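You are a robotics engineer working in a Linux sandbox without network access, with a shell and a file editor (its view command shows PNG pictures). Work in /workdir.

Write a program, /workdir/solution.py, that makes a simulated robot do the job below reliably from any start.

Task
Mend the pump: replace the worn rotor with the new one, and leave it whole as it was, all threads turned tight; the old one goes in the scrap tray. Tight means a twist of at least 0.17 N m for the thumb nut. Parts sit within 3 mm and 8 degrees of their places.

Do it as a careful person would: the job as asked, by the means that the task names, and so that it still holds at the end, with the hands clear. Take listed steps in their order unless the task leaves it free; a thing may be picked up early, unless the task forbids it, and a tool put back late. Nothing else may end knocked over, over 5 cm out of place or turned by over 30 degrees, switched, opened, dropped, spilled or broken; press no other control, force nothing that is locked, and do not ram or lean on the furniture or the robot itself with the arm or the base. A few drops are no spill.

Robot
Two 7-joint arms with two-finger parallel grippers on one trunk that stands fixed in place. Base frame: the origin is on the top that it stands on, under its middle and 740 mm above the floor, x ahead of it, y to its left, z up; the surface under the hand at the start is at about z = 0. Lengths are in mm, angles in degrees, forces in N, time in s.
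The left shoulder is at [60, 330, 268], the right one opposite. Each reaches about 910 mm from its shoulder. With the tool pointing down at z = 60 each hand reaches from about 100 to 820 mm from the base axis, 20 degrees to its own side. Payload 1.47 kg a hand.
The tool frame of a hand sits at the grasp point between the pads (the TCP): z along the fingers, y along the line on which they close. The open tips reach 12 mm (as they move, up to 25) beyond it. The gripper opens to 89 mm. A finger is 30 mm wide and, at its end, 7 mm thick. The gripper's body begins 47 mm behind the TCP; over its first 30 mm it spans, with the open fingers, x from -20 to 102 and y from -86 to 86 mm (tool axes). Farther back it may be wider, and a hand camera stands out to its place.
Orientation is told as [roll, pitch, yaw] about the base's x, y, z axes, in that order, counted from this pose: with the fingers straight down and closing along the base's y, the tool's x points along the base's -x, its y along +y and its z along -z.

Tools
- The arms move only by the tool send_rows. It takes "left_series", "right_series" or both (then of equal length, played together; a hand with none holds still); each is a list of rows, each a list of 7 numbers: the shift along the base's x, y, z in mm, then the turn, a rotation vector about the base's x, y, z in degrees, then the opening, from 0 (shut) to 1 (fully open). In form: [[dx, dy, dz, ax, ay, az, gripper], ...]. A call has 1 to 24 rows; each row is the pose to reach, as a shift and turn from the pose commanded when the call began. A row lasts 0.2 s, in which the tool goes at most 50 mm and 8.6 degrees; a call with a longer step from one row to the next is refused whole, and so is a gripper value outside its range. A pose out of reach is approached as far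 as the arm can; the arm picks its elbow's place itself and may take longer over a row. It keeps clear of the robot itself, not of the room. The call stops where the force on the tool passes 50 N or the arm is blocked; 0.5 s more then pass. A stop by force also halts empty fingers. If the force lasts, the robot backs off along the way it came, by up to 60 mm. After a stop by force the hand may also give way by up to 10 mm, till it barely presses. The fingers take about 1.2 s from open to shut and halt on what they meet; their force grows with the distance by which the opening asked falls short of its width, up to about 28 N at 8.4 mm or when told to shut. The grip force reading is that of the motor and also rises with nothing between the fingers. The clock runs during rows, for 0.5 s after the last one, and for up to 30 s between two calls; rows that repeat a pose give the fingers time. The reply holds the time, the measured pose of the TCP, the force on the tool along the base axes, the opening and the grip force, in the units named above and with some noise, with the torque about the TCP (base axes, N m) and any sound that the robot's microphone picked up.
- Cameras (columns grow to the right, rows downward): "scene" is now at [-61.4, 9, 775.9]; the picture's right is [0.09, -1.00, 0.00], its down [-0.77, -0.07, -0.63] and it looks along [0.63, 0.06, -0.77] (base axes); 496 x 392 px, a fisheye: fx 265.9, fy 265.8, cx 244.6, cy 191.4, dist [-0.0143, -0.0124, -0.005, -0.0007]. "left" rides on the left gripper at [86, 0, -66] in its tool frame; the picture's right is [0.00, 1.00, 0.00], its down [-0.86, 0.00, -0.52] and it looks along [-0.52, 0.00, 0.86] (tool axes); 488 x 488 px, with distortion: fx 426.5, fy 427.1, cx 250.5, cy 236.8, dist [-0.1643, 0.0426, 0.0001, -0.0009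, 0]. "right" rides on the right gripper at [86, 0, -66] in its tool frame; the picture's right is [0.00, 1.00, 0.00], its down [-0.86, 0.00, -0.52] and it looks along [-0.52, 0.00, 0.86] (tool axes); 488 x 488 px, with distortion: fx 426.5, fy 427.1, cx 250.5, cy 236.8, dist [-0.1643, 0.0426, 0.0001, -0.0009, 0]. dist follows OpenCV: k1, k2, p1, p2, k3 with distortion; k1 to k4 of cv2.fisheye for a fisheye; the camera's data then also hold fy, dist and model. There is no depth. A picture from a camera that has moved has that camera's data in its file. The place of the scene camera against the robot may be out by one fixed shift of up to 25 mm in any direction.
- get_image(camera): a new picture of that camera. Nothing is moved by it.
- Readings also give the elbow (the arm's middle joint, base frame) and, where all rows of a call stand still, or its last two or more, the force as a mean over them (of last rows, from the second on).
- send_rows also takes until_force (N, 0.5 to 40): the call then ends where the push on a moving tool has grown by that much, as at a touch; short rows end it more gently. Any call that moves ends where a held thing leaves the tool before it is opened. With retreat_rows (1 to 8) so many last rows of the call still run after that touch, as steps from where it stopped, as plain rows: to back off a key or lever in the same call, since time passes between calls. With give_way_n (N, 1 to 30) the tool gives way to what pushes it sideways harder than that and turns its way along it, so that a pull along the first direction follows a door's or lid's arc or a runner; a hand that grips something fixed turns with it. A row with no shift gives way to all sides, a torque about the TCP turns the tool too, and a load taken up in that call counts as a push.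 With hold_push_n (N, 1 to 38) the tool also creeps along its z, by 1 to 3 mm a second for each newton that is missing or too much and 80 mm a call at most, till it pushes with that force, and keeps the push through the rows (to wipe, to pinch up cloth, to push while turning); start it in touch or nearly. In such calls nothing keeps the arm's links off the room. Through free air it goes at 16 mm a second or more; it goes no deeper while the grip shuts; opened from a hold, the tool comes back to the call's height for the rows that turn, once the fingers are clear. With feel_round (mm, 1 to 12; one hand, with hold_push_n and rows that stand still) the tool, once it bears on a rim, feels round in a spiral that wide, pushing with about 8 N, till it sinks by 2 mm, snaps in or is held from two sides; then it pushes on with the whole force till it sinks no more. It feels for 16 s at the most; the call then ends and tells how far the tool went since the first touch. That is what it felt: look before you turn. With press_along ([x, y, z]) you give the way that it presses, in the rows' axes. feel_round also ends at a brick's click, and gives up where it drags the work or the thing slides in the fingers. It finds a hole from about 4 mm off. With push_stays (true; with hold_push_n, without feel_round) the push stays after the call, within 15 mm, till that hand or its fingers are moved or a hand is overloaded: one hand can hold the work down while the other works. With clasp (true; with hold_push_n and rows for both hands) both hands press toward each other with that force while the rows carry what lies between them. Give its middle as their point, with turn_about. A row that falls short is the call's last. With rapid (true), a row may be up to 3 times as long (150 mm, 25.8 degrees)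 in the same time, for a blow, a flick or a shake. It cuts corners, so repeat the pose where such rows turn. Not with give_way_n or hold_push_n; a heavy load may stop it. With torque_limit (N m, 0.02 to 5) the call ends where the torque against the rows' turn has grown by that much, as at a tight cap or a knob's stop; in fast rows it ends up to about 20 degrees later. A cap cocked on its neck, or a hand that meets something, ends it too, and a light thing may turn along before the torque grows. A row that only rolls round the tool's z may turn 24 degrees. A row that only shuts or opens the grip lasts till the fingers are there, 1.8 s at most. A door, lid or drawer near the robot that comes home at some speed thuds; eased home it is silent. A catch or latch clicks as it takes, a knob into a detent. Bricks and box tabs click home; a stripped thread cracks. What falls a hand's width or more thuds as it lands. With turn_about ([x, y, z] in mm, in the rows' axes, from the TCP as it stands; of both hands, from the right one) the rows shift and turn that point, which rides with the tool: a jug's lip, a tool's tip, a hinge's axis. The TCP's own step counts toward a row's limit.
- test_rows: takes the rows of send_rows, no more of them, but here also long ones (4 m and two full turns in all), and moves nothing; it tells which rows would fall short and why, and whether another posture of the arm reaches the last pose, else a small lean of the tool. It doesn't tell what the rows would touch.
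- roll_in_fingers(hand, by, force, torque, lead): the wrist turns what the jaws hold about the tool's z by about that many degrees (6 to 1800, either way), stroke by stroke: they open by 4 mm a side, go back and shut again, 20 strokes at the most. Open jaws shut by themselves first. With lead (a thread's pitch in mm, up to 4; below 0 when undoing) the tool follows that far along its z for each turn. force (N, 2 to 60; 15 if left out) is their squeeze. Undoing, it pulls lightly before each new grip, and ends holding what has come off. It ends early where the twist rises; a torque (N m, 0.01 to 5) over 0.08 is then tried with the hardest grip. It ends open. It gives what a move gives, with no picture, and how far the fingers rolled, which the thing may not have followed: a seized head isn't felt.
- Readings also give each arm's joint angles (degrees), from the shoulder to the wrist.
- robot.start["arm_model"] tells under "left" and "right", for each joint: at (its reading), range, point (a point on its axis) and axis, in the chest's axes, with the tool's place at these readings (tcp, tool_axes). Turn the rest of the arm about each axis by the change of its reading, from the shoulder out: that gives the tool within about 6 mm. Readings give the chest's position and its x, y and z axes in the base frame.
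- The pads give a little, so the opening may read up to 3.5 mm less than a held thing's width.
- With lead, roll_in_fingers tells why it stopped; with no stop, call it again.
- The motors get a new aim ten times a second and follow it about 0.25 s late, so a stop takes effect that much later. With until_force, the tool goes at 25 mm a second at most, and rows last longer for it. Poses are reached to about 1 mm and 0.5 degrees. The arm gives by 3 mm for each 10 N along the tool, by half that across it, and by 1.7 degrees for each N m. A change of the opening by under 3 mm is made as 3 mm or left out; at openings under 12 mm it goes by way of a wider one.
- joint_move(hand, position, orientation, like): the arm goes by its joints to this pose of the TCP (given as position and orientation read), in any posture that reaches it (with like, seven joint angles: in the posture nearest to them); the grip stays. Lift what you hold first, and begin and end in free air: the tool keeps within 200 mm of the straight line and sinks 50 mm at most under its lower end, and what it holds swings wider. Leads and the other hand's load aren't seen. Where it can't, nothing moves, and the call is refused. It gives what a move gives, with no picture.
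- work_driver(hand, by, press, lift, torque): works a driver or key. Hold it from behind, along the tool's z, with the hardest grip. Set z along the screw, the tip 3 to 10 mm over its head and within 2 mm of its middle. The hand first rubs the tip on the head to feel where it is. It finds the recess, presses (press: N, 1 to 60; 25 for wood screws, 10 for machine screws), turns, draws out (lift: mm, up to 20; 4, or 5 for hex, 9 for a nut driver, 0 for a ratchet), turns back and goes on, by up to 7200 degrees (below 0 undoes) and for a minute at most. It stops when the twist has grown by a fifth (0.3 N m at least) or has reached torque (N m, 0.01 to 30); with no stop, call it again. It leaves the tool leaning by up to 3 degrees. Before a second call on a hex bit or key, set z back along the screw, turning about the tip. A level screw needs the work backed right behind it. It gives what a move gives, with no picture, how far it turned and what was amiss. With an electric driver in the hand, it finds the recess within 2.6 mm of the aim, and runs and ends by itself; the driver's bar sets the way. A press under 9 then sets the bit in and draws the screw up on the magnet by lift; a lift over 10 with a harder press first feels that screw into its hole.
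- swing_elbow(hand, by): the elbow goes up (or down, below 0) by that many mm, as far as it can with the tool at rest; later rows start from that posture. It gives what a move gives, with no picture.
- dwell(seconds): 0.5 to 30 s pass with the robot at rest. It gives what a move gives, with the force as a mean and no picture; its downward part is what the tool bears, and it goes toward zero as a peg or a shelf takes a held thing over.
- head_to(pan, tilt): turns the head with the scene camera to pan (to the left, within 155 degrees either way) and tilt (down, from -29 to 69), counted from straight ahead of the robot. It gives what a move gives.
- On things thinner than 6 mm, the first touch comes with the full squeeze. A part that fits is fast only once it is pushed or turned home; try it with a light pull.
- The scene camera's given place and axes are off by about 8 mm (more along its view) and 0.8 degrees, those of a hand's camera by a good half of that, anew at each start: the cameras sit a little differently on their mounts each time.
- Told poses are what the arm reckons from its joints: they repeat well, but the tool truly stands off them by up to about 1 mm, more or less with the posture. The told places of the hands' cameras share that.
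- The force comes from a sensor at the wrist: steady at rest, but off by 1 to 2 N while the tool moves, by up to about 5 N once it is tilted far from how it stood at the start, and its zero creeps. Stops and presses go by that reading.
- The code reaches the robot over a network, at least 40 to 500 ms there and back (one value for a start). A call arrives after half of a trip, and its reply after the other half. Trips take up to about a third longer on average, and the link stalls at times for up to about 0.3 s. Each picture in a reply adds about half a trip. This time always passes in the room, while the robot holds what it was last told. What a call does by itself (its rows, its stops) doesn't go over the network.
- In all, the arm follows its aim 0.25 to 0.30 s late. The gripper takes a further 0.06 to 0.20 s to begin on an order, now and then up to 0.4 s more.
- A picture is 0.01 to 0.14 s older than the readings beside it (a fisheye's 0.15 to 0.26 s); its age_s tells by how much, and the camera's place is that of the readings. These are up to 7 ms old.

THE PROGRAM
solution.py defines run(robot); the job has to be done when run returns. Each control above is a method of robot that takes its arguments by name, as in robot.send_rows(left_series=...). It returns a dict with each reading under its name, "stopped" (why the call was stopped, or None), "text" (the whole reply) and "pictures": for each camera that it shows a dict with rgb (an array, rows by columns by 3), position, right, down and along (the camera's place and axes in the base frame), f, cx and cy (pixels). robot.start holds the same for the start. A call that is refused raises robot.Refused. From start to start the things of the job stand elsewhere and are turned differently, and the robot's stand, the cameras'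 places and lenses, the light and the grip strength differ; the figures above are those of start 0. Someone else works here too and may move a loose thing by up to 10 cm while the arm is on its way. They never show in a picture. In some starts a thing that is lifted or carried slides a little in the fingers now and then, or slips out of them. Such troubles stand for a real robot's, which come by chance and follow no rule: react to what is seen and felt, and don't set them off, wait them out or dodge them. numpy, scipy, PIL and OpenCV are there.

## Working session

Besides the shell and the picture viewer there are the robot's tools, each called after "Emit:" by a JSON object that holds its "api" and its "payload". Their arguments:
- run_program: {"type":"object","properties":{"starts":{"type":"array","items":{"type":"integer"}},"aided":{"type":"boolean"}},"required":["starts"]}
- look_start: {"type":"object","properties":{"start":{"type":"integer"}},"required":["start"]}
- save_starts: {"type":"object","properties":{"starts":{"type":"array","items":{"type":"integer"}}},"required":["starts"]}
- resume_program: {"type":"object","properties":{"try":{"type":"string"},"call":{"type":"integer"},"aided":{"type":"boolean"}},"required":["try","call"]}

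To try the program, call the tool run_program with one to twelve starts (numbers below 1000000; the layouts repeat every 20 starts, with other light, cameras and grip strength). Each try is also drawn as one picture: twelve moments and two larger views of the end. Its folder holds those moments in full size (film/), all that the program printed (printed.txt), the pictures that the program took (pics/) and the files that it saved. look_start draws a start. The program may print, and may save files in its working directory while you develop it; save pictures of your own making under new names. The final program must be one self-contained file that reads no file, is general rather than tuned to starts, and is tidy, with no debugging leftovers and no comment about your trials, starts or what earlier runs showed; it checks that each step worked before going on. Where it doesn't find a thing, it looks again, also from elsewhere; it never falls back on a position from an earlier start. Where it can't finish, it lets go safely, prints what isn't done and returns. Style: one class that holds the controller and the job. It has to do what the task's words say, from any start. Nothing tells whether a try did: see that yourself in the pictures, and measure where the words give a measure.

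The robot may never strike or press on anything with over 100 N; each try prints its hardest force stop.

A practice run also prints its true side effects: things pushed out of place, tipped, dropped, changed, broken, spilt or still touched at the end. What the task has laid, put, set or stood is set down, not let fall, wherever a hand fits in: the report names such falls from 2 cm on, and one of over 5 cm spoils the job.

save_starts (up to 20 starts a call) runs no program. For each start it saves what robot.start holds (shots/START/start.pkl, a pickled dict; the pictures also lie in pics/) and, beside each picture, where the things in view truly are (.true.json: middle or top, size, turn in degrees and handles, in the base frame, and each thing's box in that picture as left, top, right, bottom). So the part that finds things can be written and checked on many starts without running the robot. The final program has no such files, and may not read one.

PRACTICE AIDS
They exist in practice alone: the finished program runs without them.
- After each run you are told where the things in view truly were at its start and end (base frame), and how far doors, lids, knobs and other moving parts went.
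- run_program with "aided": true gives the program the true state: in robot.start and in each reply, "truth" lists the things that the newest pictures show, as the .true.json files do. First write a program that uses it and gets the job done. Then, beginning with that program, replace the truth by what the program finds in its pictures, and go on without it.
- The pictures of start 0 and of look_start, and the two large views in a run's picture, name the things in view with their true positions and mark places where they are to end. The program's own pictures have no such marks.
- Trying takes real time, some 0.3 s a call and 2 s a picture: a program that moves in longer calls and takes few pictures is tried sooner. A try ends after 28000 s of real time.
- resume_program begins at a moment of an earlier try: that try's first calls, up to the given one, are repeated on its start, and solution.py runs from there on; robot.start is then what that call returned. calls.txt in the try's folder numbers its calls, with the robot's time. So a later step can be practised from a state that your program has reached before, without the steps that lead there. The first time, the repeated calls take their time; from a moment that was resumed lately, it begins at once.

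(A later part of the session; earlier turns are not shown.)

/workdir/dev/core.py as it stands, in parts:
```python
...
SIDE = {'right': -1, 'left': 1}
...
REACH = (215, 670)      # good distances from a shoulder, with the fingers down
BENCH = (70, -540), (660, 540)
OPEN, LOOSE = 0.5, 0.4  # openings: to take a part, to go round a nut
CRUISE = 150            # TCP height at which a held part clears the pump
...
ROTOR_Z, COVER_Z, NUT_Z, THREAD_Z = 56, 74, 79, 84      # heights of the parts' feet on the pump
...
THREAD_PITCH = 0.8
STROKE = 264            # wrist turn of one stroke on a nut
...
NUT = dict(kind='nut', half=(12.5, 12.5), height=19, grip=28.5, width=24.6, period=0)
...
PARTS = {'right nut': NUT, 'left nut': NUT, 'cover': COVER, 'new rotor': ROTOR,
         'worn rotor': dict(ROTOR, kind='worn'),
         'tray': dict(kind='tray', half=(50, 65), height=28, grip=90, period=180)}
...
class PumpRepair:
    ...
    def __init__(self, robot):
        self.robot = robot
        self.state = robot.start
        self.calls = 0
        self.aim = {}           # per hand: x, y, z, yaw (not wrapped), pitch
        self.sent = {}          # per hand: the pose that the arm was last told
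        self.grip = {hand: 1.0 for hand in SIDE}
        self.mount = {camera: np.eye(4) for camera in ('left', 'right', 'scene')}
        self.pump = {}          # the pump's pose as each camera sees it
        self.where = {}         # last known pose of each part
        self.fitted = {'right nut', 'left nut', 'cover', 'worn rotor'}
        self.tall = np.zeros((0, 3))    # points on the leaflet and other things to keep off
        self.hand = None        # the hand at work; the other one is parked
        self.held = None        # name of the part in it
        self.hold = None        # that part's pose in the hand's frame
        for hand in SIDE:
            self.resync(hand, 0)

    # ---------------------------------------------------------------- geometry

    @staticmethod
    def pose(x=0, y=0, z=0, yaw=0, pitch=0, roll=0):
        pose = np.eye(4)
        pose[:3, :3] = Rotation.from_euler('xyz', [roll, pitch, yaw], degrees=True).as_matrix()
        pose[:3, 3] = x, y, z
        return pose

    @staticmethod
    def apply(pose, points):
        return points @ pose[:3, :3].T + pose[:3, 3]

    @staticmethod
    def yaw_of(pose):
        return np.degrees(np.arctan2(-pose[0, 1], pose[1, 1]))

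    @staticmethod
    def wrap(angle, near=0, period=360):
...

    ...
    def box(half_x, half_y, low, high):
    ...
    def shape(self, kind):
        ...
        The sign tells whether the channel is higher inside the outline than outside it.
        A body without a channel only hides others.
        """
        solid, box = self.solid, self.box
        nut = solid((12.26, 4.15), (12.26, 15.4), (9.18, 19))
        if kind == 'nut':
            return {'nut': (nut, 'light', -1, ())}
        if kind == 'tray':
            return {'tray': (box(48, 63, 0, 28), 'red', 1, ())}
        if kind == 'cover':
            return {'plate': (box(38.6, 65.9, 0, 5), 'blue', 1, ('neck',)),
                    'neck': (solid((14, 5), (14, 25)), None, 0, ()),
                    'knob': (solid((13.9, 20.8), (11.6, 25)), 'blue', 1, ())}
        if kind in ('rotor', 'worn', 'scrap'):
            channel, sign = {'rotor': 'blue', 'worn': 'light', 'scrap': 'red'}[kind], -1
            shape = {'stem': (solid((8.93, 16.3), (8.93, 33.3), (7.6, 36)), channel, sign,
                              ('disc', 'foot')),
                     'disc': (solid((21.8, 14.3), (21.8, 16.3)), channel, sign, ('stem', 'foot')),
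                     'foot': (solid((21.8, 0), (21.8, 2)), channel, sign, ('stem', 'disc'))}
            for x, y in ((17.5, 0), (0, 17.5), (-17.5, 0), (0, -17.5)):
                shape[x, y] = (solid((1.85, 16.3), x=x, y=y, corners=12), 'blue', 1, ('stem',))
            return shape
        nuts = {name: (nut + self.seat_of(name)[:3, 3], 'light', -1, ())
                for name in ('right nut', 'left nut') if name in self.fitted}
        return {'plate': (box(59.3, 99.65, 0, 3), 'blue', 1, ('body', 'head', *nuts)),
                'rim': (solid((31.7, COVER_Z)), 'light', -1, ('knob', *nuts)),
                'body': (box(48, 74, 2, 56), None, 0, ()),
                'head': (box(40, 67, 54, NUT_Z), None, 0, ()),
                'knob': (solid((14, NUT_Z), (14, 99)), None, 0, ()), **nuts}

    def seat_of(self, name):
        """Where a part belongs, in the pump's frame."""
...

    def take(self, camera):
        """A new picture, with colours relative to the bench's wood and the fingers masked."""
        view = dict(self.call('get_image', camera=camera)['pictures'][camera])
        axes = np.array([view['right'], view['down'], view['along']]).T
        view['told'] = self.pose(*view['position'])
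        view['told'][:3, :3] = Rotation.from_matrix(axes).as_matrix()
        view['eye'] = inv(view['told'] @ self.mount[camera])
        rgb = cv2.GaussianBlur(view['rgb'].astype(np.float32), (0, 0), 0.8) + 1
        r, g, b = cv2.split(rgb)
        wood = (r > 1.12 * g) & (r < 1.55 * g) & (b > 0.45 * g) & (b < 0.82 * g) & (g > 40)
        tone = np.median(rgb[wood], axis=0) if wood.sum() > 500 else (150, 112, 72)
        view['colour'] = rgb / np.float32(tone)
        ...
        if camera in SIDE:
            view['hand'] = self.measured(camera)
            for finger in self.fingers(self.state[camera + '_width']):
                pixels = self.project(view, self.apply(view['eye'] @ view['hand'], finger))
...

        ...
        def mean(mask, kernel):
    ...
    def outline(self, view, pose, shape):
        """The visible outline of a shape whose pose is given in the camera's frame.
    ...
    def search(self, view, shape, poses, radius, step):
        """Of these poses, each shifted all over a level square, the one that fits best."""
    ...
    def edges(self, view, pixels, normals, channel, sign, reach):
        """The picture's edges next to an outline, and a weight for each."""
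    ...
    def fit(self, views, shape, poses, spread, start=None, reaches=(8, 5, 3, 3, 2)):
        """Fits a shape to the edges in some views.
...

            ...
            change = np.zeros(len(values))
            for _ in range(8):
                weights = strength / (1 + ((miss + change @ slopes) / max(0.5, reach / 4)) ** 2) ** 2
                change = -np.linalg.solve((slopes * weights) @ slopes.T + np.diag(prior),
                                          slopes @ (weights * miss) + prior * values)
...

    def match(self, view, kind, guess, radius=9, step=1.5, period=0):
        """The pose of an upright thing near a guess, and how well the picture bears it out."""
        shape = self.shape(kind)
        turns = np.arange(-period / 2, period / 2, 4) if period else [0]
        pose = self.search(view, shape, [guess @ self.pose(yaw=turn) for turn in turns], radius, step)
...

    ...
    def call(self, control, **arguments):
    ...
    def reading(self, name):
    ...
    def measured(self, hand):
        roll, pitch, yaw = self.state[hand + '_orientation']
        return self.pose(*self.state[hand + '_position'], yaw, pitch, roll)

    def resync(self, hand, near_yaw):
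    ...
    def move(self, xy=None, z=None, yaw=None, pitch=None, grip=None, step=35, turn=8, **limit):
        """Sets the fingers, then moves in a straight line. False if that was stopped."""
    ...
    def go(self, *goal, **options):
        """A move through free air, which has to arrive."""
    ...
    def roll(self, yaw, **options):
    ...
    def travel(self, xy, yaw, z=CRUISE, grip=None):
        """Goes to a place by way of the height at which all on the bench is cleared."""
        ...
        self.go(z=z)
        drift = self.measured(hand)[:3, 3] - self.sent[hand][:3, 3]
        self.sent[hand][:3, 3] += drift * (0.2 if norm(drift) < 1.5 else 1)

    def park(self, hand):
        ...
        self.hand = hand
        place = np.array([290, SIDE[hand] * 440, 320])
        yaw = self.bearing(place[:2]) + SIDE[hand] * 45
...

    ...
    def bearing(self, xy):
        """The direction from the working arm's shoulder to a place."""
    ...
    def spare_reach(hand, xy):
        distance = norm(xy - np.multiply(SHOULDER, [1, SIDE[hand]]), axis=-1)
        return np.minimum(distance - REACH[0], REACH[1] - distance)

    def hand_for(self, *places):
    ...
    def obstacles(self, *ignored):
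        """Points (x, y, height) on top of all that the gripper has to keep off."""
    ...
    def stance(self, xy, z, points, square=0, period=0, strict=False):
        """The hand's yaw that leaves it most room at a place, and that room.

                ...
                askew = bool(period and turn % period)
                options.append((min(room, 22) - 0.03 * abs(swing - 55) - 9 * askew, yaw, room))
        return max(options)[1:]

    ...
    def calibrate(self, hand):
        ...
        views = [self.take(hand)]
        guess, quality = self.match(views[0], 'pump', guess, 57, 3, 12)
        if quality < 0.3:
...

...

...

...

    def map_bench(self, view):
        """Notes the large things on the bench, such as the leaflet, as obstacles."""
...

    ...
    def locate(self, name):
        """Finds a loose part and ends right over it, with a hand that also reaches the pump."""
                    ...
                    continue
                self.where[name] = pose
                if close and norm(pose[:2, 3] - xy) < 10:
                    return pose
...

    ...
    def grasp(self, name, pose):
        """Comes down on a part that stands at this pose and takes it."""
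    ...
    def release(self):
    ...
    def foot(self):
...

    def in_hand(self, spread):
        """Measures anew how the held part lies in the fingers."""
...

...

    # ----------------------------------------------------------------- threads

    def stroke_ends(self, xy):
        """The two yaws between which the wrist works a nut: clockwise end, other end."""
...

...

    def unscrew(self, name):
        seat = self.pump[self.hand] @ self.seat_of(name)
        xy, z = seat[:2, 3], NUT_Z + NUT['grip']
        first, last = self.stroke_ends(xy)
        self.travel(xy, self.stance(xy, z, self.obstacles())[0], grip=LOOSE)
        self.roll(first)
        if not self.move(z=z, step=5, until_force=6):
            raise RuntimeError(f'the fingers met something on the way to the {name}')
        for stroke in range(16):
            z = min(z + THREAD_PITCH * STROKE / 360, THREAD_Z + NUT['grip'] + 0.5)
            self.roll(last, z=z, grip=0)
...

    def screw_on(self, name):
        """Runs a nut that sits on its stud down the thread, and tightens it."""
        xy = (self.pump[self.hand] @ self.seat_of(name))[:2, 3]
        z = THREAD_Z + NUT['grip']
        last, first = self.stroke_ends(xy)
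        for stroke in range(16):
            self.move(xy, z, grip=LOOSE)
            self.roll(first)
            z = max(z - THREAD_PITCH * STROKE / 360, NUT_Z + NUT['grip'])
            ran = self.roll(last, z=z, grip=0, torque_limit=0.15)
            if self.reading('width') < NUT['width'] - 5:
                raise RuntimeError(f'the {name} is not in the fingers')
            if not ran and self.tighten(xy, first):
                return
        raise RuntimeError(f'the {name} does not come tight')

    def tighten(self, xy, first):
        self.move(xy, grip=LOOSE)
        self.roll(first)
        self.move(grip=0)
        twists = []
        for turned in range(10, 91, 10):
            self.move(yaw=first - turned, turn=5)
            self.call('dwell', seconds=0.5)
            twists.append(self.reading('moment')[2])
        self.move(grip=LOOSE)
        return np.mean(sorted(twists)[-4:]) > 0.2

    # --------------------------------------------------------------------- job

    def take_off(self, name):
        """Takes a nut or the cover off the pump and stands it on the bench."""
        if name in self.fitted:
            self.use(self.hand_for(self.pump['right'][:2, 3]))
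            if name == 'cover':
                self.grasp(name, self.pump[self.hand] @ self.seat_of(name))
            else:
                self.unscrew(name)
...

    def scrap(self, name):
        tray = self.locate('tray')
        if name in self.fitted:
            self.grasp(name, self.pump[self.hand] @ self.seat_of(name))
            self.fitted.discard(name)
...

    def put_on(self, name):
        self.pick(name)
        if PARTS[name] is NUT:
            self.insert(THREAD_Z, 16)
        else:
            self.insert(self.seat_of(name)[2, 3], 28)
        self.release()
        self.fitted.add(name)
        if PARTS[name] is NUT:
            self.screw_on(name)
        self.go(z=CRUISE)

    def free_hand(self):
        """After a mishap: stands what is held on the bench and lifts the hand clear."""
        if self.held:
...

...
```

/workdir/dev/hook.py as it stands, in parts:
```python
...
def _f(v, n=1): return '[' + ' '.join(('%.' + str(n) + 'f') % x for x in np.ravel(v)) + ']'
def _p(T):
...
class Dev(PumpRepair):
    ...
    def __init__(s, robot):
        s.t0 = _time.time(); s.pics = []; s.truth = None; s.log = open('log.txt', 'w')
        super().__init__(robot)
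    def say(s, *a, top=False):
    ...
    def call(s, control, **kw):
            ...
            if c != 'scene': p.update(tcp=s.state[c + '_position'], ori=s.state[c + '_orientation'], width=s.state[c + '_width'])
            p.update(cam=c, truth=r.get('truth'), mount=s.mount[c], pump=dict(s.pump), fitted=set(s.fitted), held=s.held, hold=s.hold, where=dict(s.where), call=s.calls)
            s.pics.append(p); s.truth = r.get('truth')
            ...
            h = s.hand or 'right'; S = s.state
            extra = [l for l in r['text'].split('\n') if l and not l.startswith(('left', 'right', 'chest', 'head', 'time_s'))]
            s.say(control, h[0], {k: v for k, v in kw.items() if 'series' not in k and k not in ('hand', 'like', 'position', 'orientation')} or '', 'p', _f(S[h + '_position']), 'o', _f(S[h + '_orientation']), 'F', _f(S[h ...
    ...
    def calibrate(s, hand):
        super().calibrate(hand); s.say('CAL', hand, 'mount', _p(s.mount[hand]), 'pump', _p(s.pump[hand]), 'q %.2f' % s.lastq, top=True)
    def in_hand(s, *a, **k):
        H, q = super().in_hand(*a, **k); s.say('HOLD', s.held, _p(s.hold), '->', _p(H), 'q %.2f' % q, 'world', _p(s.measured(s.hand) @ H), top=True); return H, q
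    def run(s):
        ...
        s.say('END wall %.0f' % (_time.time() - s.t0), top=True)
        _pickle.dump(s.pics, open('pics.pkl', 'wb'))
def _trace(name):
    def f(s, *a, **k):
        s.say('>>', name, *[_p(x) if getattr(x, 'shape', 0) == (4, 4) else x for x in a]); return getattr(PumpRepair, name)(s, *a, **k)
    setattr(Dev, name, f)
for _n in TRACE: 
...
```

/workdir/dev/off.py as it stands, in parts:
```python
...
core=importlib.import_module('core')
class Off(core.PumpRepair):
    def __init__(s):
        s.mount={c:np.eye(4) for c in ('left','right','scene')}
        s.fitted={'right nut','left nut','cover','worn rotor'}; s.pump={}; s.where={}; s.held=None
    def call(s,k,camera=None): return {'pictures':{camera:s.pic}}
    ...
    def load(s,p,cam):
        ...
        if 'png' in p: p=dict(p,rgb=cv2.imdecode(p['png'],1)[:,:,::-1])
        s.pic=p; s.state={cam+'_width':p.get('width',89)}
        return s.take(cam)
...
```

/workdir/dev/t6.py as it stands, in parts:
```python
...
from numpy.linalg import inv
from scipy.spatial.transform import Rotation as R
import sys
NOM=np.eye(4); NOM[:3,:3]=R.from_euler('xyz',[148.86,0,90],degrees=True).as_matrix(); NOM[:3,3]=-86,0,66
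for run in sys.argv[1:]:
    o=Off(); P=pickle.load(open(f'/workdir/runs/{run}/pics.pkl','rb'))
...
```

View /workdir/dev/a.png

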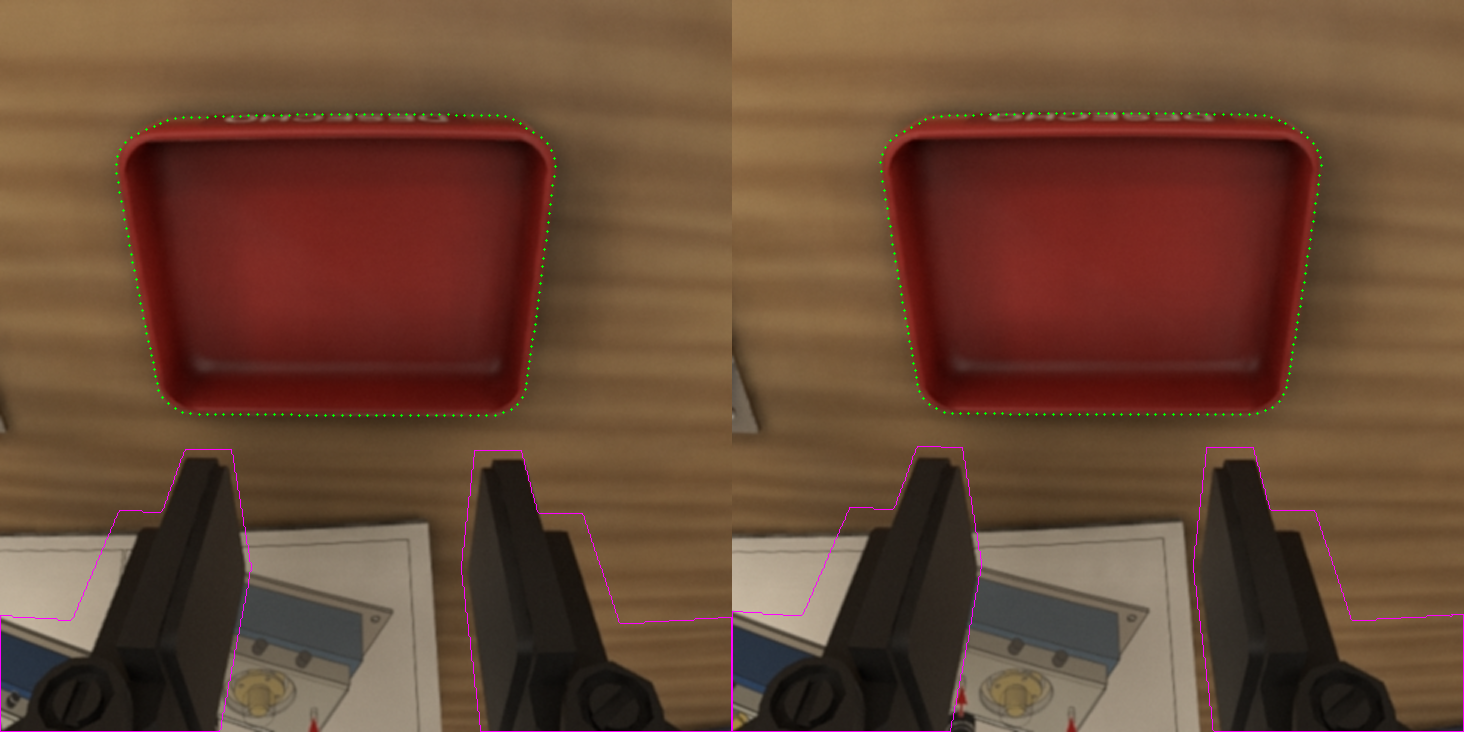

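```bash
cd /workdir; sed -n 1,100p dev/e5.py | grep -n -i -A28 "def nut\|def screw\|tight" | head -70; cut -c1-200 runs/007_start16/printed.txt | tail -62
```

```text
60:                b.rows(h,[[0,0,0,0,0,-4,0]]*3); b.say(h,'tight %d'%k)
61-                if k%5==0: b.truth(['nut'],h); b.tail()
62-        else:
63-            for k in range(3):
64-                r=b.take(robot.roll_in_fingers(hand=h,by=720,lead=0.8,torque=0.25)); b.sync(h); b.say(h,'builtin'); b.tail(); b.truth(['nut'],h)
65-                if r['stopped']: break
66-            b.grip[h]=0.41
67-            b.move(h,g=0); b.say(h)
68-            for k in range(8):
69:                b.rows(h,[[0,0,0,0,0,-2,0]]*3); b.say(h,'tight %d'%k)
70-            b.truth(['nut'],h)
71-        b.move(h,g=0.45); b.by(h,[0,0,60])
72-        return
73-    undo(A); b.move(h,None,[0,0,0]); put(P+[-130,-60],30)
74-    undo(B); b.move(h,None,[0,0,0]); put(P+[-130,20],30)
75-    b.move(h,[*(P+[-130,-20]),160],g=1); b.truth(['nut'],h,'nuts_table')
76-    b.move(h,[*P,160],[0,0,0],g=0.5); b.pic(h,'nonuts')
77-    b.move(h,[*P,108],step=12); b.move(h,g=0); b.say(h,'cover'); b.pic(h,'c1')
78-    b.by(h,[0,0,28],step=4,until_force=15); b.say(h); b.truth(['cover'],h,'c2')
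79-    if mode=='cover':
80-        probe(P,132,102,[(0,0,0),(0,1,0),(0,2,0),(0,3,0),(1,0,0),(2,0,0),(-2,0,0),(0,0,1),(0,0,2),(0,0,-2),(0,0,3),(0,0,5),(0,5,0)])
81-        b.move(h,[*P,136],[0,0,0]); b.truth(['cover'],h,'c2b')
82-    C=P+[0,-200] if mode=='rotor' else P+[-110,-200]
83-    if mode=='rotor': C=P+[-70,-190]
84-    put(C,34); b.truth(['cover'],h,'c3')
85-    b.move(h,[*C,100],g=1); b.pic(h,'c4'); b.move(h,[*C,170],[0,0,-60]); b.pic(h,'c5'); b.pic('scene','s1')
86-    b.move(h,[*P,160],[0,0,0]); b.pic(h,'nocover')
87-    b.move(h,[*P,102],g=0.4,step=12); b.move(h,g=0); b.say(h,'worn'); b.pic(h,'w1')
88-    b.by(h,[0,0,45],step=4,until_force=20); b.say(h); b.truth(['rotor'],h,'w2')
89-    if mode=='cover':
90-        put(P+[-20,160],46); b.pic(h,'w3'); b.by(h,[0,0,80],g=1); b.pic(h,'w4'); b.pic('scene','s2'); return
91-    put(P+[-20,250],50); b.by(h,[0,0,80],g=1); b.pic(h,'w4')
92-    yaw=(T['new rotor']['yaw']+45)%90-45
93-    b.move(h,[*N,190],[0,0,yaw]); b.move(h,[*N,100]); b.truth(['rotor'],h,'r0')
94-    b.move(h,[*N,46],g=0.4,step=12); b.move(h,g=0); b.say(h,'new'); b.pic(h,'r1')
95-    b.by(h,[0,0,105]); b.move(h,[*P,150],[0,0,0]); b.move(h,[*P,128]); b.truth(['rotor'],h,'r2')
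96-    probe(P,124,96,[(0,0,0),(0,1,0),(0,2,0),(0,3,0),(1,0,0),(2,0,0),(-2,0,0),(0,0,3),(0,0,6),(0,0,10),(0,0,20),(0,0,45),(0,5,0)])
97-    b.move(h,[*P,124],[0,0,0]); b.truth(['rotor'],h,'r3')
nut2
 t 1.8 p [279.9, 470.2, 300.1] e [0. 0. 0.] o [-0.3, 0.0, 0.0] F [-0.3, -0.2, 0.0] M [0.02, -0.04, 0.0] w 88.7 g 0.0 j1,7 45.1 -162.0 stop None
   >> []
undo 0 t 13.0 p [360.2, -52.0, 109.3] e [ 0.2  0.  -0.3] o [0.0, 0.0, 4.1] F [0.6, 0.3, 0.0] M [-0.02, 0.02, 0.03] w 24.5 g 28.0 j1,7 43.7 -141.3 stop None
back 0 t 16.3 p [360.2, -51.6, 109.7] e [0.2 0.4 0.1] o [-0.1, -0.2, 99.9] F [-0.1, 0.3, -0.2] M [-0.05, -0.03, 0.0] w 35.5 g 0.1 j1,7 37.6 122.7 stop None
undo 1 t 20.0 p [360.3, -52.2, 110.2] e [ 0.3 -0.2  0. ] o [0.1, -0.2, 4.0] F [0.7, 1.4, 0.0] M [-0.02, 0.05, 0.02] w 24.5 g 28.3 j1,7 36.7 -141.3 stop None
back 1 t 23.4 p [359.9, -52.1, 109.9] e [-0.1 -0.1 -0.3] o [-0.1, 0.1, 99.6] F [-0.1, -0.3, 0.0] M [0.04, -0.01, 0.0] w 35.5 g 0.1 j1,7 31.6 123.2 stop None
undo 2 t 27.3 p [359.8, -52.1, 110.5] e [-0.2 -0.1 -0.3] o [-0.1, 0.2, 4.0] F [0.1, -0.3, 0.1] M [0.01, -0.01, 0.02] w 24.8 g 27.5 j1,7 32.1 -141.5 stop None
 pull t 28.5 p [359.8, -52.1, 110.5] e [-0.2 -0.1  0. ] o [-0.1, 0.2, 3.9] F [-0.1, -0.1, -0.2] M [-0.01, -0.03, 0.03] w 24.8 g 27.8 j1,7 32.1 -141.3 stop stopped in row 2 (right hand): the force on t
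undo 3 t 36.6 p [360.1, -52.0, 111.4] e [0.1 0.  0. ] o [-0.1, 0.2, 4.1] F [-0.3, -0.1, 0.2] M [-0.01, -0.06, -0.02] w 24.8 g 28.1 j1,7 29.1 -141.6 stop None
undo 4 t 43.4 p [359.4, -52.0, 112.2] e [-0.6  0.   0.2] o [-0.1, 0.1, 4.0] F [-0.2, -0.3, 0.3] M [-0.02, -0.04, 0.01] w 24.8 g 27.7 j1,7 27.2 -141.6 stop None
undo 5 t 50.5 p [359.6, -52.1, 112.3] e [-0.4 -0.1 -0.2] o [0.1, 0.2, 3.8] F [-0.3, 0.1, -0.2] M [0.02, -0.03, 0.03] w 24.5 g 27.9 j1,7 25.9 -141.6 stop None
undo 6 t 57.6 p [359.9, -52.3, 113.1] e [-0.1 -0.3 -0. ] o [0.2, 0.1, 4.2] F [0.0, -0.1, 0.1] M [-0.03, -0.05, -0.01] w 24.5 g 28.0 j1,7 25.4 -142.2 stop None
undo 7 t 64.9 p [360.3, -52.1, 113.4] e [ 0.3 -0.1 -0.3] o [0.2, -0.1, 3.8] F [0.1, 0.2, 0.5] M [-0.02, -0.03, -0.02] w 24.8 g 27.9 j1,7 24.8 -141.7 stop None
 pull t 66.1 p [360.3, -52.1, 113.4] e [ 0.3 -0.1  0. ] o [0.2, -0.1, 4.0] F [-0.1, 0.2, 0.1] M [-0.03, -0.04, 0.0] w 24.8 g 27.9 j1,7 24.7 -141.8 stop stopped in row 2 (right hand): the force on the 
undo 8 t 74.1 p [360.2, -52.4, 114.2] e [ 0.2 -0.4 -0.1] o [0.2, -0.2, 4.1] F [-0.4, -0.1, 0.8] M [-0.06, -0.04, 0.01] w 24.8 g 27.6 j1,7 24.4 -142.0 stop None
 pull t 75.1 p [359.9, -52.2, 116.9] e [-0.1 -0.2 -0.4] o [0.3, -0.3, 4.0] F [-0.3, 0.0, -0.1] M [-0.02, -0.05, 0.0] w 24.8 g 28.1 j1,7 24.5 -142.0 stop None
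off after 9 t 76.6 p [360.1, -52.0, 142.1] e [ 0.1  0.  -0.2] o [0.3, -0.2, 4.0] F [0.0, 0.1, -0.2] M [-0.02, -0.01, 0.0] w 24.8 g 27.5 j1,7 24.5 -142.9 stop None
   T thumb nut [360.0, 52.0, 89.0] yaw -90.0 tilt 0 [79.0, 98.0]
   T thumb nut [361.0, -52.0, 121.0] yaw 125.0 tilt 0 [112.0, 131.0]
put t 82.8 p [230.4, -59.7, 30.5] e [0.4 0.3 0. ] o [-0.1, 0.0, 0.0] F [-0.2, 0.1, 0.1] M [-0.03, -0.04, 0.01] w 24.8 g 28.0 j1,7 30.6 -124.6 stop stopped in row 6 (right hand): the force on the tool 
   T thumb nut [360.0, 52.0, 89.0] yaw -90.0 tilt 0 [79.0, 98.0]
   T thumb nut [230.0, -59.0, 10.0] yaw 121.0 tilt 0 [0.0, 19.0]
regrip t 91.0 p [229.9, -60.3, 29.6] e [-0.1 -0.3 -0.4] o [-0.1, 0.1, 0.0] F [-0.3, 0.2, 0.1] M [-0.03, -0.05, 0.01] w 24.8 g 28.0 j1,7 31.1 -124.6 stop None
   T thumb nut [360.0, 52.0, 89.0] yaw -90.0 tilt 0 [79.0, 98.0]
   T thumb nut [360.0, -52.0, 108.0] yaw 121.0 tilt 0 [98.0, 117.0]
on t 98.8 p [359.4, -52.1, 113.4] e [-0.6 -0.1  0. ] o [0.1, -0.1, 0.0] F [0.0, 0.4, 0.5] M [-0.03, -0.03, 0.01] w 24.8 g 28.4 j1,7 26.0 -137.6 stop stopped in row 7 (right hand): the force on the too
   T thumb nut [360.0, 52.0, 89.0] yaw -90.0 tilt 0 [79.0, 98.0]
   T thumb nut [360.0, -52.0, 93.0] yaw 121.0 tilt 0 [84.0, 103.0]
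in 0 t 104.6 p [359.7, -51.5, 112.9] e [-0.3  0.5  0.1] o [0.2, -0.2, 100.1] F [-0.9, 2.2, 0.2] M [0.0, 0.01, 0.02] w 24.8 g 27.9 j1,7 21.9 121.9 stop None
   T thumb nut [360.0, 52.0, 89.0] yaw -90.0 tilt 0 [79.0, 98.0]
   T thumb nut [360.0, -52.0, 93.0] yaw -143.0 tilt 0 [83.0, 102.0]
in 1 t 112.4 p [359.8, -52.2, 111.9] e [-0.2 -0.2 -0.3] o [0.2, -0.1, 99.8] F [-0.4, 0.1, 0.0] M [-0.02, -0.07, 0.0] w 24.8 g 28.3 j1,7 21.2 122.1 stop None
   T thumb nut [360.0, 52.0, 89.0] yaw -90.0 tilt 0 [79.0, 98.0]
   T thumb nut [360.0, -52.0, 92.0] yaw -47.0 tilt 0 [83.0, 102.0]
in 2 t 119.6 p [359.8, -52.1, 111.4] e [-0.2 -0.1 -0.2] o [0.1, -0.2, 99.8] F [-0.2, 0.5, 0.1] M [-0.01, -0.03, 0.01] w 24.8 g 27.6 j1,7 20.9 122.2 stop None
in 3 t 126.7 p [359.8, -51.8, 111.3] e [-0.2  0.2  0.3] o [0.2, 0.0, 100.0] F [-0.7, 0.2, 0.1] M [-0.06, 0.0, 0.0] w 24.0 g 28.1 j1,7 20.8 122.3 stop None
   T thumb nut [360.0, 52.0, 89.0] yaw -90.0 tilt 0 [79.0, 98.0]
   T thumb nut [360.0, -52.0, 91.0] yaw 145.0 tilt 0 [81.0, 100.0]
in 4 t 134.1 p [360.0, -52.1, 110.4] e [ 0.  -0.1 -0. ] o [0.0, -0.1, 99.9] F [-0.3, 0.3, 0.1] M [-0.02, -0.02, 0.01] w 24.5 g 27.6 j1,7 20.6 122.2 stop None
in 5 t 141.6 p [360.0, -52.2, 109.9] e [ 0.  -0.2  0. ] o [0.1, -0.1, 100.0] F [-0.4, -0.1, 0.1] M [0.0, -0.04, -0.02] w 24.8 g 27.8 j1,7 20.5 122.1 stop None
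in 6 t 148.8 p [359.8, -51.7, 109.4] e [-0.2  0.3  0.1] o [0.2, 0.2, 100.0] F [-0.4, -0.1, 0.6] M [-0.01, -0.01, 0.03] w 24.8 g 28.4 j1,7 20.3 122.6 stop None
   T thumb nut [360.0, 52.0, 89.0] yaw -90.0 tilt 0 [79.0, 98.0]
   T thumb nut [360.0, -52.0, 89.0] yaw 72.0 tilt 0 [80.0, 99.0]
builtin t 179.9 p [359.8, -52.5, 107.7] e [0. 0. 0.] o [0.1, -0.2, -100.6] F [-0.3, 0.0, 0.4] M [-0.01, -0.04, 0.01] w 37.6 g 0.0 j1,7 21.5 -36.7 stop the twist at the wrist rose to the torque asked f
   >> ['fingers rolled: 317.0', 'strokes: 4', 'stopped: the twist at the wrist rose to the torque asked for']
   T thumb nut [360.0, 52.0, 88.0] yaw -90.0 tilt 0 [79.0, 98.0]
   T thumb nut [360.0, -52.0, 88.0] yaw 94.0 tilt 0 [79.0, 98.0]
 t 181.6 p [359.8, -52.5, 107.7] e [0. 0. 0.] o [0.1, -0.2, -100.6] F [1.0, 0.9, 0.4] M [-0.04, 0.07, 0.0] w 24.0 g 27.7 j1,7 21.5 -36.6 stop None
tight 0 t 182.9 p [359.8, -52.5, 107.7] e [0. 0. 0.] o [0.1, -0.2, -102.4] F [-1.1, -1.4, 1.8] M [-0.07, -0.14, 0.2] w 24.0 g 28.6 j1,7 21.5 -34.8 stop None
tight 1 t 184.1 p [359.8, -52.5, 107.7] e [0. 0. 0.] o [0.0, -0.2, -104.4] F [1.1, 0.6, 0.2] M [0.09, 0.13, 0.16] w 24.0 g 27.7 j1,7 21.5 -32.9 stop None
tight 2 t 185.4 p [359.8, -52.5, 107.7] e [0. 0. 0.] o [0.0, -0.2, -106.4] F [-0.3, -0.7, 0.3] M [0.16, 0.09, 0.17] w 24.0 g 27.7 j1,7 21.5 -31.0 stop None
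tight 3 t 186.7 p [359.8, -52.4, 107.7] e [0.  0.1 0. ] o [-0.1, -0.2, -108.3] F [0.3, -0.2, 0.3] M [0.1, 0.12, 0.19] w 24.5 g 27.8 j1,7 21.5 -29.2 stop None
tight 4 t 188.1 p [359.8, -52.4, 107.7] e [0.  0.1 0. ] o [-0.1, -0.2, -110.3] F [-0.7, -0.2, 0.7] M [0.07, 0.0, 0.27] w 24.5 g 27.7 j1,7 21.4 -27.2 stop None
tight 5 t 189.3 p [359.8, -52.4, 107.7] e [0.  0.1 0. ] o [-0.2, -0.2, -112.2] F [0.0, 0.2, 0.6] M [0.0, 0.03, 0.34] w 24.5 g 28.2 j1,7 21.4 -25.4 stop None
tight 6 t 190.6 p [359.8, -52.4, 107.7] e [0.  0.1 0. ] o [-0.2, -0.2, -114.4] F [0.2, 0.3, 0.1] M [-0.08, -0.1, 0.3] w 24.5 g 27.5 j1,7 21.4 -23.2 stop None
tight 7 t 191.8 p [359.8, -52.3, 107.7] e [0.  0.2 0. ] o [-0.1, -0.2, -116.2] F [-0.2, 0.2, 0.2] M [0.14, 0.04, 0.33] w 24.5 g 27.7 j1,7 21.4 -21.4 stop None
   T thumb nut [360.0, 52.0, 88.0] yaw -90.0 tilt 0 [79.0, 98.0]
   T thumb nut [360.0, -52.0, 88.0] yaw 82.0 tilt 0 [79.0, 98.0]
```

```bash
cd /workdir/dev; cp core.py core_v1.py; python3 - <<'E'
s=open('core.py').read()
def rep(a,b,n=1):
    global s
    assert s.count(a)>=1,a
    assert n!=1 or s.count(a)==1,('multi',a)
    s=s.replace(a,b)
def between(a,b,new):
    global s
    i=s.index(a); j=s.index(b,i); s=s[:i]+new+s[j:]

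rep("""BENCH = (70, -540), (660, 540)
""","""CROSSING = 170          # how far a hand works on the other hand's side
BENCH = (70, -540), (660, 540)
""")
rep("""        self.pump = {}          # the pump's pose as each camera sees it
""","""        self.bias = {hand: np.zeros(3) for hand in SIDE}    # camera's reckoning less the arm's
        self.lens = {hand: inv(self.measured(hand)) @ self.told(self.state['pictures'][hand])
                     for hand in SIDE}                      # told camera pose in the hand's frame
        self.pump = {}          # the pump's pose as each camera sees it
""")
between("    @staticmethod\n    def solid(","    @staticmethod\n    def box(",'''    @staticmethod
    def solid(*rings, at=(0, 0), flat=(0, 0), corners=40):
        """Corners of a convex body of (radius, height) rings; flat draws them out to rounded boxes."""
        angle = (np.arange(corners) + 0.5) * 2 * np.pi / corners
        circle = np.c_[np.cos(angle), np.sin(angle)]
        return np.vstack([np.insert(at + radius * circle + np.sign(circle) * flat, 2, z, axis=1)
                          for radius, z in rings])

''')
rep("return {'tray': (box(48, 63, 0, 28), 'red', 1, ())}","return {'tray': (solid((11, 0.5), (12, 27.5), flat=(38, 53)), 'red', 1, ())}")
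rep("""            for x, y in ((17.5, 0), (0, 17.5), (-17.5, 0), (0, -17.5)):
                shape[x, y] = (solid((1.85, 16.3), x=x, y=y, corners=12), 'blue', 1, ('stem',))
""","""            for pin in ((17.5, 0), (0, 17.5), (-17.5, 0), (0, -17.5)):
                shape[pin] = (solid((1.85, 16.3), at=pin, corners=12), 'blue', 1, ('stem',))
""")
between("    def take(self, camera):","        rgb = cv2.GaussianBlur",'''    def told(self, picture):
        """The pose that is given for a picture's camera."""
        pose = self.pose(*picture['position'])
        axes = np.array([picture['right'], picture['down'], picture['along']]).T
        pose[:3, :3] = Rotation.from_matrix(axes).as_matrix()
        return pose

    def take(self, camera):
        """A new picture, with colours relative to the bench's wood and the fingers masked.

        A hand's camera tells its place more finely than the arm does, so the hand goes by it.
        """
        view = dict(self.call('get_image', camera=camera)['pictures'][camera])
        view['told'] = self.told(view)
        view['eye'] = inv(view['told'] @ self.mount[camera])
''')
rep("""            view['hand'] = self.measured(camera)
""","""            self.bias[camera] = np.zeros(3)
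            view['arm'] = self.measured(camera)
            view['hand'] = self.sent[camera] = view['told'] @ inv(self.lens[camera])
            self.bias[camera] = view['hand'][:3, 3] - view['arm'][:3, 3]
""")
rep("""            for _ in range(8):
                weights = strength / (1 + ((miss + change @ slopes) / max(0.5, reach / 4)) ** 2) ** 2
""","""            for scale in np.geomspace(reach, max(0.5, reach / 4), 10):
                weights = strength / (1 + ((miss + change @ slopes) / scale) ** 2) ** 2
""")
rep("turns = np.arange(-period / 2, period / 2, 4) if period else [0]","turns = np.arange(-period / 2, period / 2, 3) if period else [0]")
rep("""        return self.pose(*self.state[hand + '_position'], yaw, pitch, roll)
""","""        return self.pose(*self.state[hand + '_position'] + self.bias[hand], yaw, pitch, roll)
""")
rep("""        drift = self.measured(hand)[:3, 3] - self.sent[hand][:3, 3]
        self.sent[hand][:3, 3] += drift * (0.2 if norm(drift) < 1.5 else 1)
""","")
rep("place = np.array([290, SIDE[hand] * 440, 320])","place = np.array([260, SIDE[hand] * 500, 320])")
rep("""        return np.minimum(distance - REACH[0], REACH[1] - distance)
""","""        return np.min([distance - REACH[0], REACH[1] - distance,
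                       CROSSING + SIDE[hand] * xy[..., 1]], axis=0)
""")
between("        guess, quality = self.match(views[0], 'pump'","    def map_bench(",'''        guess, _ = self.match(views[0], 'pump', guess, 57, 3, 12)
        shape, values = self.shape('pump'), np.zeros(9)

        def placed(v):
            return guess @ self.pose(v[6], v[7], 0, v[8])

        def poses(v):
            return [inv(view['told'] @ self.pose(*v[:6])) @ placed(v) for view in views]

        for y, swing, z in ((-45, 45, 150), (0, 135, 160), (45, 225, 150), (0, 315, 160)):
            xy = self.apply(placed(values), np.array([0, y, 0]))[:2]
            self.travel(xy, self.bearing(xy) + SIDE[hand] * swing, z)
            views.append(self.take(hand))
            values, quality = self.fit(views, shape, poses, (8, 8, 8, 1, 1, 1, 10, 10, 3), values,
                                       (28, 20, 14, 8, 5, 3, 2))
        if quality < 0.55:
            raise RuntimeError(f'the {hand} camera does not find the pump')
        self.mount[hand], self.pump[hand] = self.pose(*values[:6]), placed(values)
        lens = np.mean([inv(view['arm']) @ view['told'] for view in views[1:]], axis=0)
        lens[:3, :3] = Rotation.from_matrix(lens[:3, :3]).as_matrix()
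        self.lens[hand] = lens

''')
rep("""                self.where[name] = pose
                if close and""","""                if name == 'cover' and abs(self.wrap(self.yaw_of(pose) - square)) > 90:
                    pose = pose @ self.pose(yaw=180)
                self.where[name] = pose
                if close and""")
rep("""                options.append((min(room, 22) - 0.03 * abs(swing - 55) - 9 * askew, yaw, room))
""","""                flipped = bool(strict and period == 180 and turn)
                score = min(room, 22) - 0.03 * abs(swing - 55) - 9 * askew - 20 * flipped
                options.append((score, yaw, room))
""")
between("    def in_hand(self, spread):","    # ----------------------------------------------------------------- threads",'''    def in_hand(self, view, spread):
        """How the held part lies in the fingers, going by a view, and how well that fits."""
        pads = self.pose(z=-17)
        seen = view['eye'] @ view['hand'] @ pads
        values, quality = self.fit([view], self.shape(PARTS[self.held]['kind']),
                                   lambda v: [seen @ self.pose(*v) @ inv(pads) @ self.hold], spread,
                                   reaches=(14, 8, 5, 3, 3, 2))
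        return pads @ self.pose(*values) @ inv(pads) @ self.hold, quality

    def pick(self, name):
        self.grasp(name, self.locate(name))
        view = self.take(self.hand)
        self.hold, _ = self.in_hand(view, (2, 0.5, 0.01, 3, 0.01))
        self.in_hand(view, (2, 0.5, 3, 3, 5))

    def over(self, goal, yaw):
        """Place and yaw (next to the given one) of the hand that puts the held part on a goal."""
        yaw = self.wrap(self.yaw_of(goal) - self.yaw_of(self.hold), yaw, PARTS[self.held]['period'] or 1)
        return goal[:3, 3] - self.pose(yaw=yaw)[:3, :3] @ self.hold[:3, 3], yaw

    def insert(self, z, above):
        """Lowers the held part on to its seat on the pump, whose height is z."""
        name, part = self.held, PARTS[self.held]
        goal = self.pump[self.hand] @ self.seat_of(name)
        goal[2, 3] = z
        yaw, _ = self.stance(goal[:2, 3], z + part['grip'], self.obstacles(name),
                             self.yaw_of(goal) - self.yaw_of(self.hold), part['period'], strict=True)
        tcp, yaw = self.over(goal, yaw)
        self.travel(tcp[:2], yaw, tcp[2] + above)
        view = self.take(self.hand)
        self.in_hand(view, (2, 0.5, 3, 3, 5))
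        self.in_hand(view, (2, 0.5, 0.01, 3, 0.01))
        for radius, angle in [(0, 0)] + [(1, a) for a in range(0, 360, 60)] + [(2, a) for a in range(30, 390, 60)]:
            xy = tcp[:2] + radius * self.pose(yaw=angle)[:2, 0]
            self.go(xy, min(self.aim[self.hand][2] + 3, tcp[2] + above), yaw)
            self.move(z=tcp[2] - 6, step=3, until_force=6)
            if self.foot() < z + 2:
                return
        raise RuntimeError(f'the {name} does not go on to its seat')

''')
between("    def screw_on(self, name):","    # --------------------------------------------------------------------- job",'''    def screw_on(self, name):
        """Runs a nut that sits on its stud down the thread, and tightens it."""
        xy = (self.pump[self.hand] @ self.seat_of(name))[:2, 3]
        z = THREAD_Z + NUT['grip']
        last, first = self.stroke_ends(xy)
        if norm(self.aim[self.hand][:3] - [*xy, z]) > 6:
            self.approach_nut(xy, first, z)
        for stroke in range(16):
            self.roll(first, xy=xy, z=z, grip=LOOSE)
            z = max(z - THREAD_PITCH * STROKE / 360, NUT_Z + NUT['grip'])
            ran = self.roll(last, z=z, grip=0, torque_limit=0.12)
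            if self.reading('width') < NUT['width'] - 5:
                self.fitted.discard(name)
                raise RuntimeError(f'the {name} is not on its stud')
            if not ran and self.tighten(xy, first):
                return
        raise RuntimeError(f'the {name} does not come tight')

    def tighten(self, xy, first):
        self.move(xy, grip=LOOSE)
        self.roll(first)
        self.move(grip=0)
        twists = []
        for turned in range(8, 65, 8):
            self.move(yaw=first - turned, turn=4)
            for seconds in (0.5, 2):
                self.call('dwell', seconds=seconds)
            twists.append(self.reading('moment')[2])
        self.move(grip=LOOSE)
        return np.mean(sorted(twists)[-4:]) > 0.2

''')
rep("""        self.travel(xy, self.stance(xy, z, self.obstacles())[0], grip=LOOSE)
        self.roll(first)
        if not self.move(z=z, step=5, until_force=6):
            raise RuntimeError(f'the fingers met something on the way to the {name}')
        for stroke in range(16):
            z = min(""","""        self.approach_nut(xy, first, z)
        for stroke in range(16):
            z = min(""")
rep("""    def unscrew(self, name):
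""","""    def approach_nut(self, xy, yaw, z):
        self.travel(xy, self.stance(xy, z, self.obstacles())[0], grip=LOOSE)
        self.roll(yaw)
        self.take(self.hand)
        if not self.move(z=z, step=5, until_force=6):
            raise RuntimeError('the fingers met something on the way to the nut')

    def unscrew(self, name):
""")
rep("""        tray = self.locate('tray')
        if name in self.fitted:
""","""        tray = self.locate('tray')
        if name in self.fitted:
""")
between("    def put_on(self, name):","    def free_hand(",'''    def put_on(self, name):
        if name not in self.fitted:
            self.pick(name)
            if PARTS[name] is NUT:
                self.insert(THREAD_Z, 16)
            else:
                self.insert(self.seat_of(name)[2, 3], 28)
            self.release()
            self.fitted.add(name)
        if PARTS[name] is NUT:
            self.screw_on(name)
        self.go(z=CRUISE)

''')
rep("""            if name == 'cover':
                self.grasp(name, self.pump[self.hand] @ self.seat_of(name))
""","""            if name == 'cover':
                self.grasp(name, self.pump[self.hand] @ self.seat_of(name))
""")
open('core.py','w').write(s)

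h=open('hook.py').read()
h=h.replace("""not l.startswith(('left', 'right', 'chest', 'head', 'time_s'))]""","""not l.startswith(('left_', 'right_', 'left joints', 'right joints', 'chest', 'head', 'time_s', 'stops so far'))]""")
h=h.replace("""H, q = super().in_hand(*a, **k); s.say('HOLD', s.held, _p(s.hold), '->', _p(H), 'q %.2f' % q, 'world', _p(s.measured(s.hand) @ H), top=True); return H, q""",
"""H, q = super().in_hand(*a, **k); s.say('HOLD', s.held, _p(s.hold), '->', _p(H), 'q %.2f' % q, 'world', _p(a[0]['hand'] @ H)); return H, q""")
h=h.replace("'pump', _p(s.pump[hand]), 'q %.2f' % s.lastq, top=True)","'pump', _p(s.pump[hand]), 'lens', _f(s.lens[hand][:3,3],2), 'q %.2f' % s.lastq)")
h=h.replace("where=dict(s.where), call=s.calls)","where=dict(s.where), call=s.calls, lens=dict(s.lens))")
h=h.replace("""def _trace(name):
    def f(s, *a, **k):
""","""def _trace(name):
    def f(s, *a, **k):
        if name in ('take_off', 'scrap', 'put_on', 'free_hand', 'locate', 'insert', 'screw_on'): s.states[s.calls, name] = _pickle.dumps({k: v for k, v in vars(s).items() if k not in ('robot', 'state', 'log', 'pics', 'states', 't0', 'truth')})
""")
h=h.replace("s.pics = []; s.truth = None;","s.pics = []; s.states = {}; s.truth = None;")
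h=h.replace("""        _pickle.dump(s.pics, open('pics.pkl', 'wb'))""","""        _pickle.dump(s.pics, open('pics.pkl', 'wb')); _pickle.dump(s.states, open('states.pkl', 'wb'))""")
open('hook.py','w').write(h)

o=open('off.py').read()
o=o.replace("s.held=None","s.held=None; s.sent={}; s.bias={}; s.lens={h:NOM for h in ('left','right')}")
o=o.replace("class Off(","from scipy.spatial.transform import Rotation as R\nfrom numpy.linalg import inv,norm\nNOM=np.eye(4); NOM[:3,:3]=R.from_euler('xyz',[148.86,0,90],degrees=True).as_matrix(); NOM[:3,3]=-86.4,0,66\nclass Off(")
o=o.replace("        s.pic=p;","        if 'lens' in p: s.lens=p['lens']\n        if 'mount' in p: s.mount[cam]=p['mount']\n        s.pic=p;")
open('off.py','w').write(o)
E
cat > t3.py <<'E'
from off import *
o=Off(); P=pickle.load(open('/workdir/runs/008_start5/pics.pkl','rb'))
v=o.load(P[17],'right')
for g in (0,1.5,-1,0.7):
    T,q=o.match(v,'cover',o.pose(310.6,-246.3,0,g),24,3,180); print(T[:2,3],o.yaw_of(T),q)
for i in (18,19):
    v=o.load(P[i],'right'); o.held='cover'; o.hold=P[i]['hold']
    for sp in ((2,.5,.01,3,.01),(2,.5,3,3,5)):
        H,q=o.in_hand(v,sp); W=v['hand']@H; print(i,W[:3,3],R.from_matrix(W[:3,:3]).as_euler('xyz',degrees=True),q)
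for i in (15,16):
    v=o.load(P[i],'right'); o.held='new rotor'; o.hold=P[i]['hold']
    for sp in ((2,.5,.01,3,.01),(2,.5,3,3,5)):
        H,q=o.in_hand(v,sp); W=v['hand']@H; print(i,W[:3,3],R.from_matrix(W[:3,:3]).as_euler('xyz',degrees=True),q)
E
python3 t3.py; cd ..; python3 dev/t2.py 2>&1 | cut -c1-200
```

```text
[ 310.38 -246.31] 1.4426113585363944 0.5665024630541872
[ 310.39 -246.31] 1.448670051490445 0.5615763546798029
[ 310.39 -246.3 ] 1.434618883993168 0.5665024630541872
[ 310.37 -246.3 ] 1.4365405431636844 0.5665024630541872
18 [ 308.94 -246.09    0.11] [-0.05 -0.02  0.35] 0.5533333333333333
18 [ 308.63 -246.41   -0.41] [-0.05  0.1   0.32] 0.6622516556291391
19 [310.15 -50.1  102.24] [ -0.19   0.06 178.08] 0.30666666666666664
19 [310.43 -50.43 101.77] [ -0.18   0.22 178.09] 0.3684210526315789
15 [137.18 -43.52   0.39] [-0.02 -0.04 11.59] 0.8214285714285714
15 [137.01 -43.53   0.58] [-0.01  1.57 11.48] 0.8888888888888888
16 [310.49 -50.82  84.47] [  -0.37   -0.19 -179.45] 0.8352941176470589
16 [310.84 -50.81  84.46] [  -0.39    1.4  -179.34] 0.9390243902439024
007_start3/nuts_table | nut | [231. -57.]->[231.4 -56.8] y-0.0 q1.00 | [231.  22.]->[231.6  22.6] y-0.0 q0.95 | [301. -54.]->[297.  -58.7] y-0.0 q0.00 0.03s
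007_start0/nut_t1 | nut | [176. -62.]->[175.7 -62.1] y-0.0 q0.71 | [249.  39.]->[254.6  42.3] y0.0 q0.20 | [251. -39.]->[259.9 -44.5] y0.0 q0.14 0.03s
007_start0/nut_t2 | nut | [175. -63.]->[175.  -62.5] y0.0 q1.00 | [ 283. -210.]->[ 284.9 -204.9] y-0.0 q0.42 | [252. -60.]->[259.4 -64.6] y0.0 q0.26 0.03s
007_start3/c3 | cover | [ 290. -192.]->[ 292.  -186.7] y0.3 q0.80 | [309. -98.]->[ 291.8 -121.5] y0.3 q0.14 0.69s
007_start3/c4 | cover | [ 291. -192.]->[ 291.4 -186.7] y0.2 q0.80 | [298. -99.]->[ 291.5 -127.4] y0.5 q0.19 0.77s
007_start3/c5 | cover | [ 293. -193.]->[ 293.5 -189.1] y0.3 q0.96 | [ 336. -102.]->[312. -87.] y-19.5 q0.07 0.72s
007_start8/c4 | cover | [ 196. -201.]->[ 198.3 -201.8] y-0.5 q0.45 0.45s
007_start8/c5 | cover | [ 198. -198.]->[ 197.9 -199.2] y-0.5 q0.52 | [  93. -315.]->[  68.4 -310.2] y51.0 q0.21 | [ 249. -111.]->[ 248.8 -103.7] y41.5 q0.02 0.95s
007_start3/r0 | rotor | [ 432. -257.]->[ 432.1 -256.7] y-28.0 q0.94 0.15s
006_start11/r_new | rotor | [ 236. -247.]->[ 235.2 -248.6] y23.5 q0.45 0.14s
007_start3/r1 | rotor | [ 427. -253.]->[ 432.  -257.2] y-26.9 q0.83 0.16s
007_start3/w4 | tray | [345. 253.]->[340.4 252.9] y0.1 q0.86 0.29s
007_start3/w4 | worn | [322. 254.]->[319.2 242.6] y45.2 q0.10 | [369. 254.]->[375.9 253.4] y-0.6 q0.14 | [393. 209.]->[381.  208.4] y16.2 q0.11 0.35s
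007_start8/w4 | worn | [286. 157.]->[286.5 160.1] y-0.7 q0.80 0.14s
007_start8/w3 | worn | [285. 157.]->[286.6 159.7] y-0.9 q0.49 | [323. 193.]->[314.5 200.1] y25.5 q0.08 0.27s
007_start3/r6 | rotor | [390.   4.]->[388.5   5.8] y41.4 q0.10 0.15s
```

```bash
cd /workdir/dev; cat > t3b.py <<'E'
from off import *
o=Off(); P=pickle.load(open('/workdir/runs/008_start5/pics.pkl','rb'))
v=o.load(P[17],'right')
sh=o.shape('cover')
print(o.yaw_of(o.search(v,sh,[o.pose(310.6,-246.3,0,t) for t in np.arange(-9,9,1.)],24,3)))
for y0 in (0,1.5,3):
  for reaches in ((8,),(8,5),(8,5,3,3,2)):
    x,q=o.fit([v],sh,lambda x:[v['eye']@o.pose(310.3+x[0],-246.2+x[1],0,y0+x[2])],(10,10,10),reaches=reaches); print(y0,reaches,x+[0,0,y0],q)
T=o.pose(310.3,-246.2)
im=cv2.resize(v['rgb'][:,:,::-1],None,fx=3,fy=3,interpolation=cv2.INTER_CUBIC)
for pts,px,n,ch,sg in o.outline(v,v['eye']@T,sh):
    e,w=o.edges(v,px,n,ch,sg,5)
    for a,b,c in zip(px,e,w):
        cv2.circle(im,tuple(int(round(t)) for t in (a+.5)*3-.5),1,(0,255,0),-1); cv2.circle(im,tuple(int(round(t)) for t in (b+.5)*3-.5),2,(0,0,255) if c>.3 else (255,0,0),-1)
cv2.imwrite('a.png',im[330:980,120:1330])
E
python3 t3b.py
```

```text
-0.0
0 (8,) [-0.2  -0.1   0.63] 0.5693069306930693
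0 (8, 5) [-0.26 -0.14  0.87] 0.5665024630541872
0 (8, 5, 3, 3, 2) [ 0.1  -0.1   1.44] 0.5566502463054187
1.5 (8,) [-0.22 -0.11  0.62] 0.5566502463054187
1.5 (8, 5) [-0.25 -0.13  0.86] 0.5566502463054187
1.5 (8, 5, 3, 3, 2) [ 0.08 -0.1   1.4 ] 0.5714285714285714
3 (8,) [-0.15 -0.14  0.76] 0.5665024630541872
3 (8, 5) [-0.26 -0.13  0.83] 0.5812807881773399
3 (8, 5, 3, 3, 2) [ 0.09 -0.11  1.43] 0.5566502463054187
```

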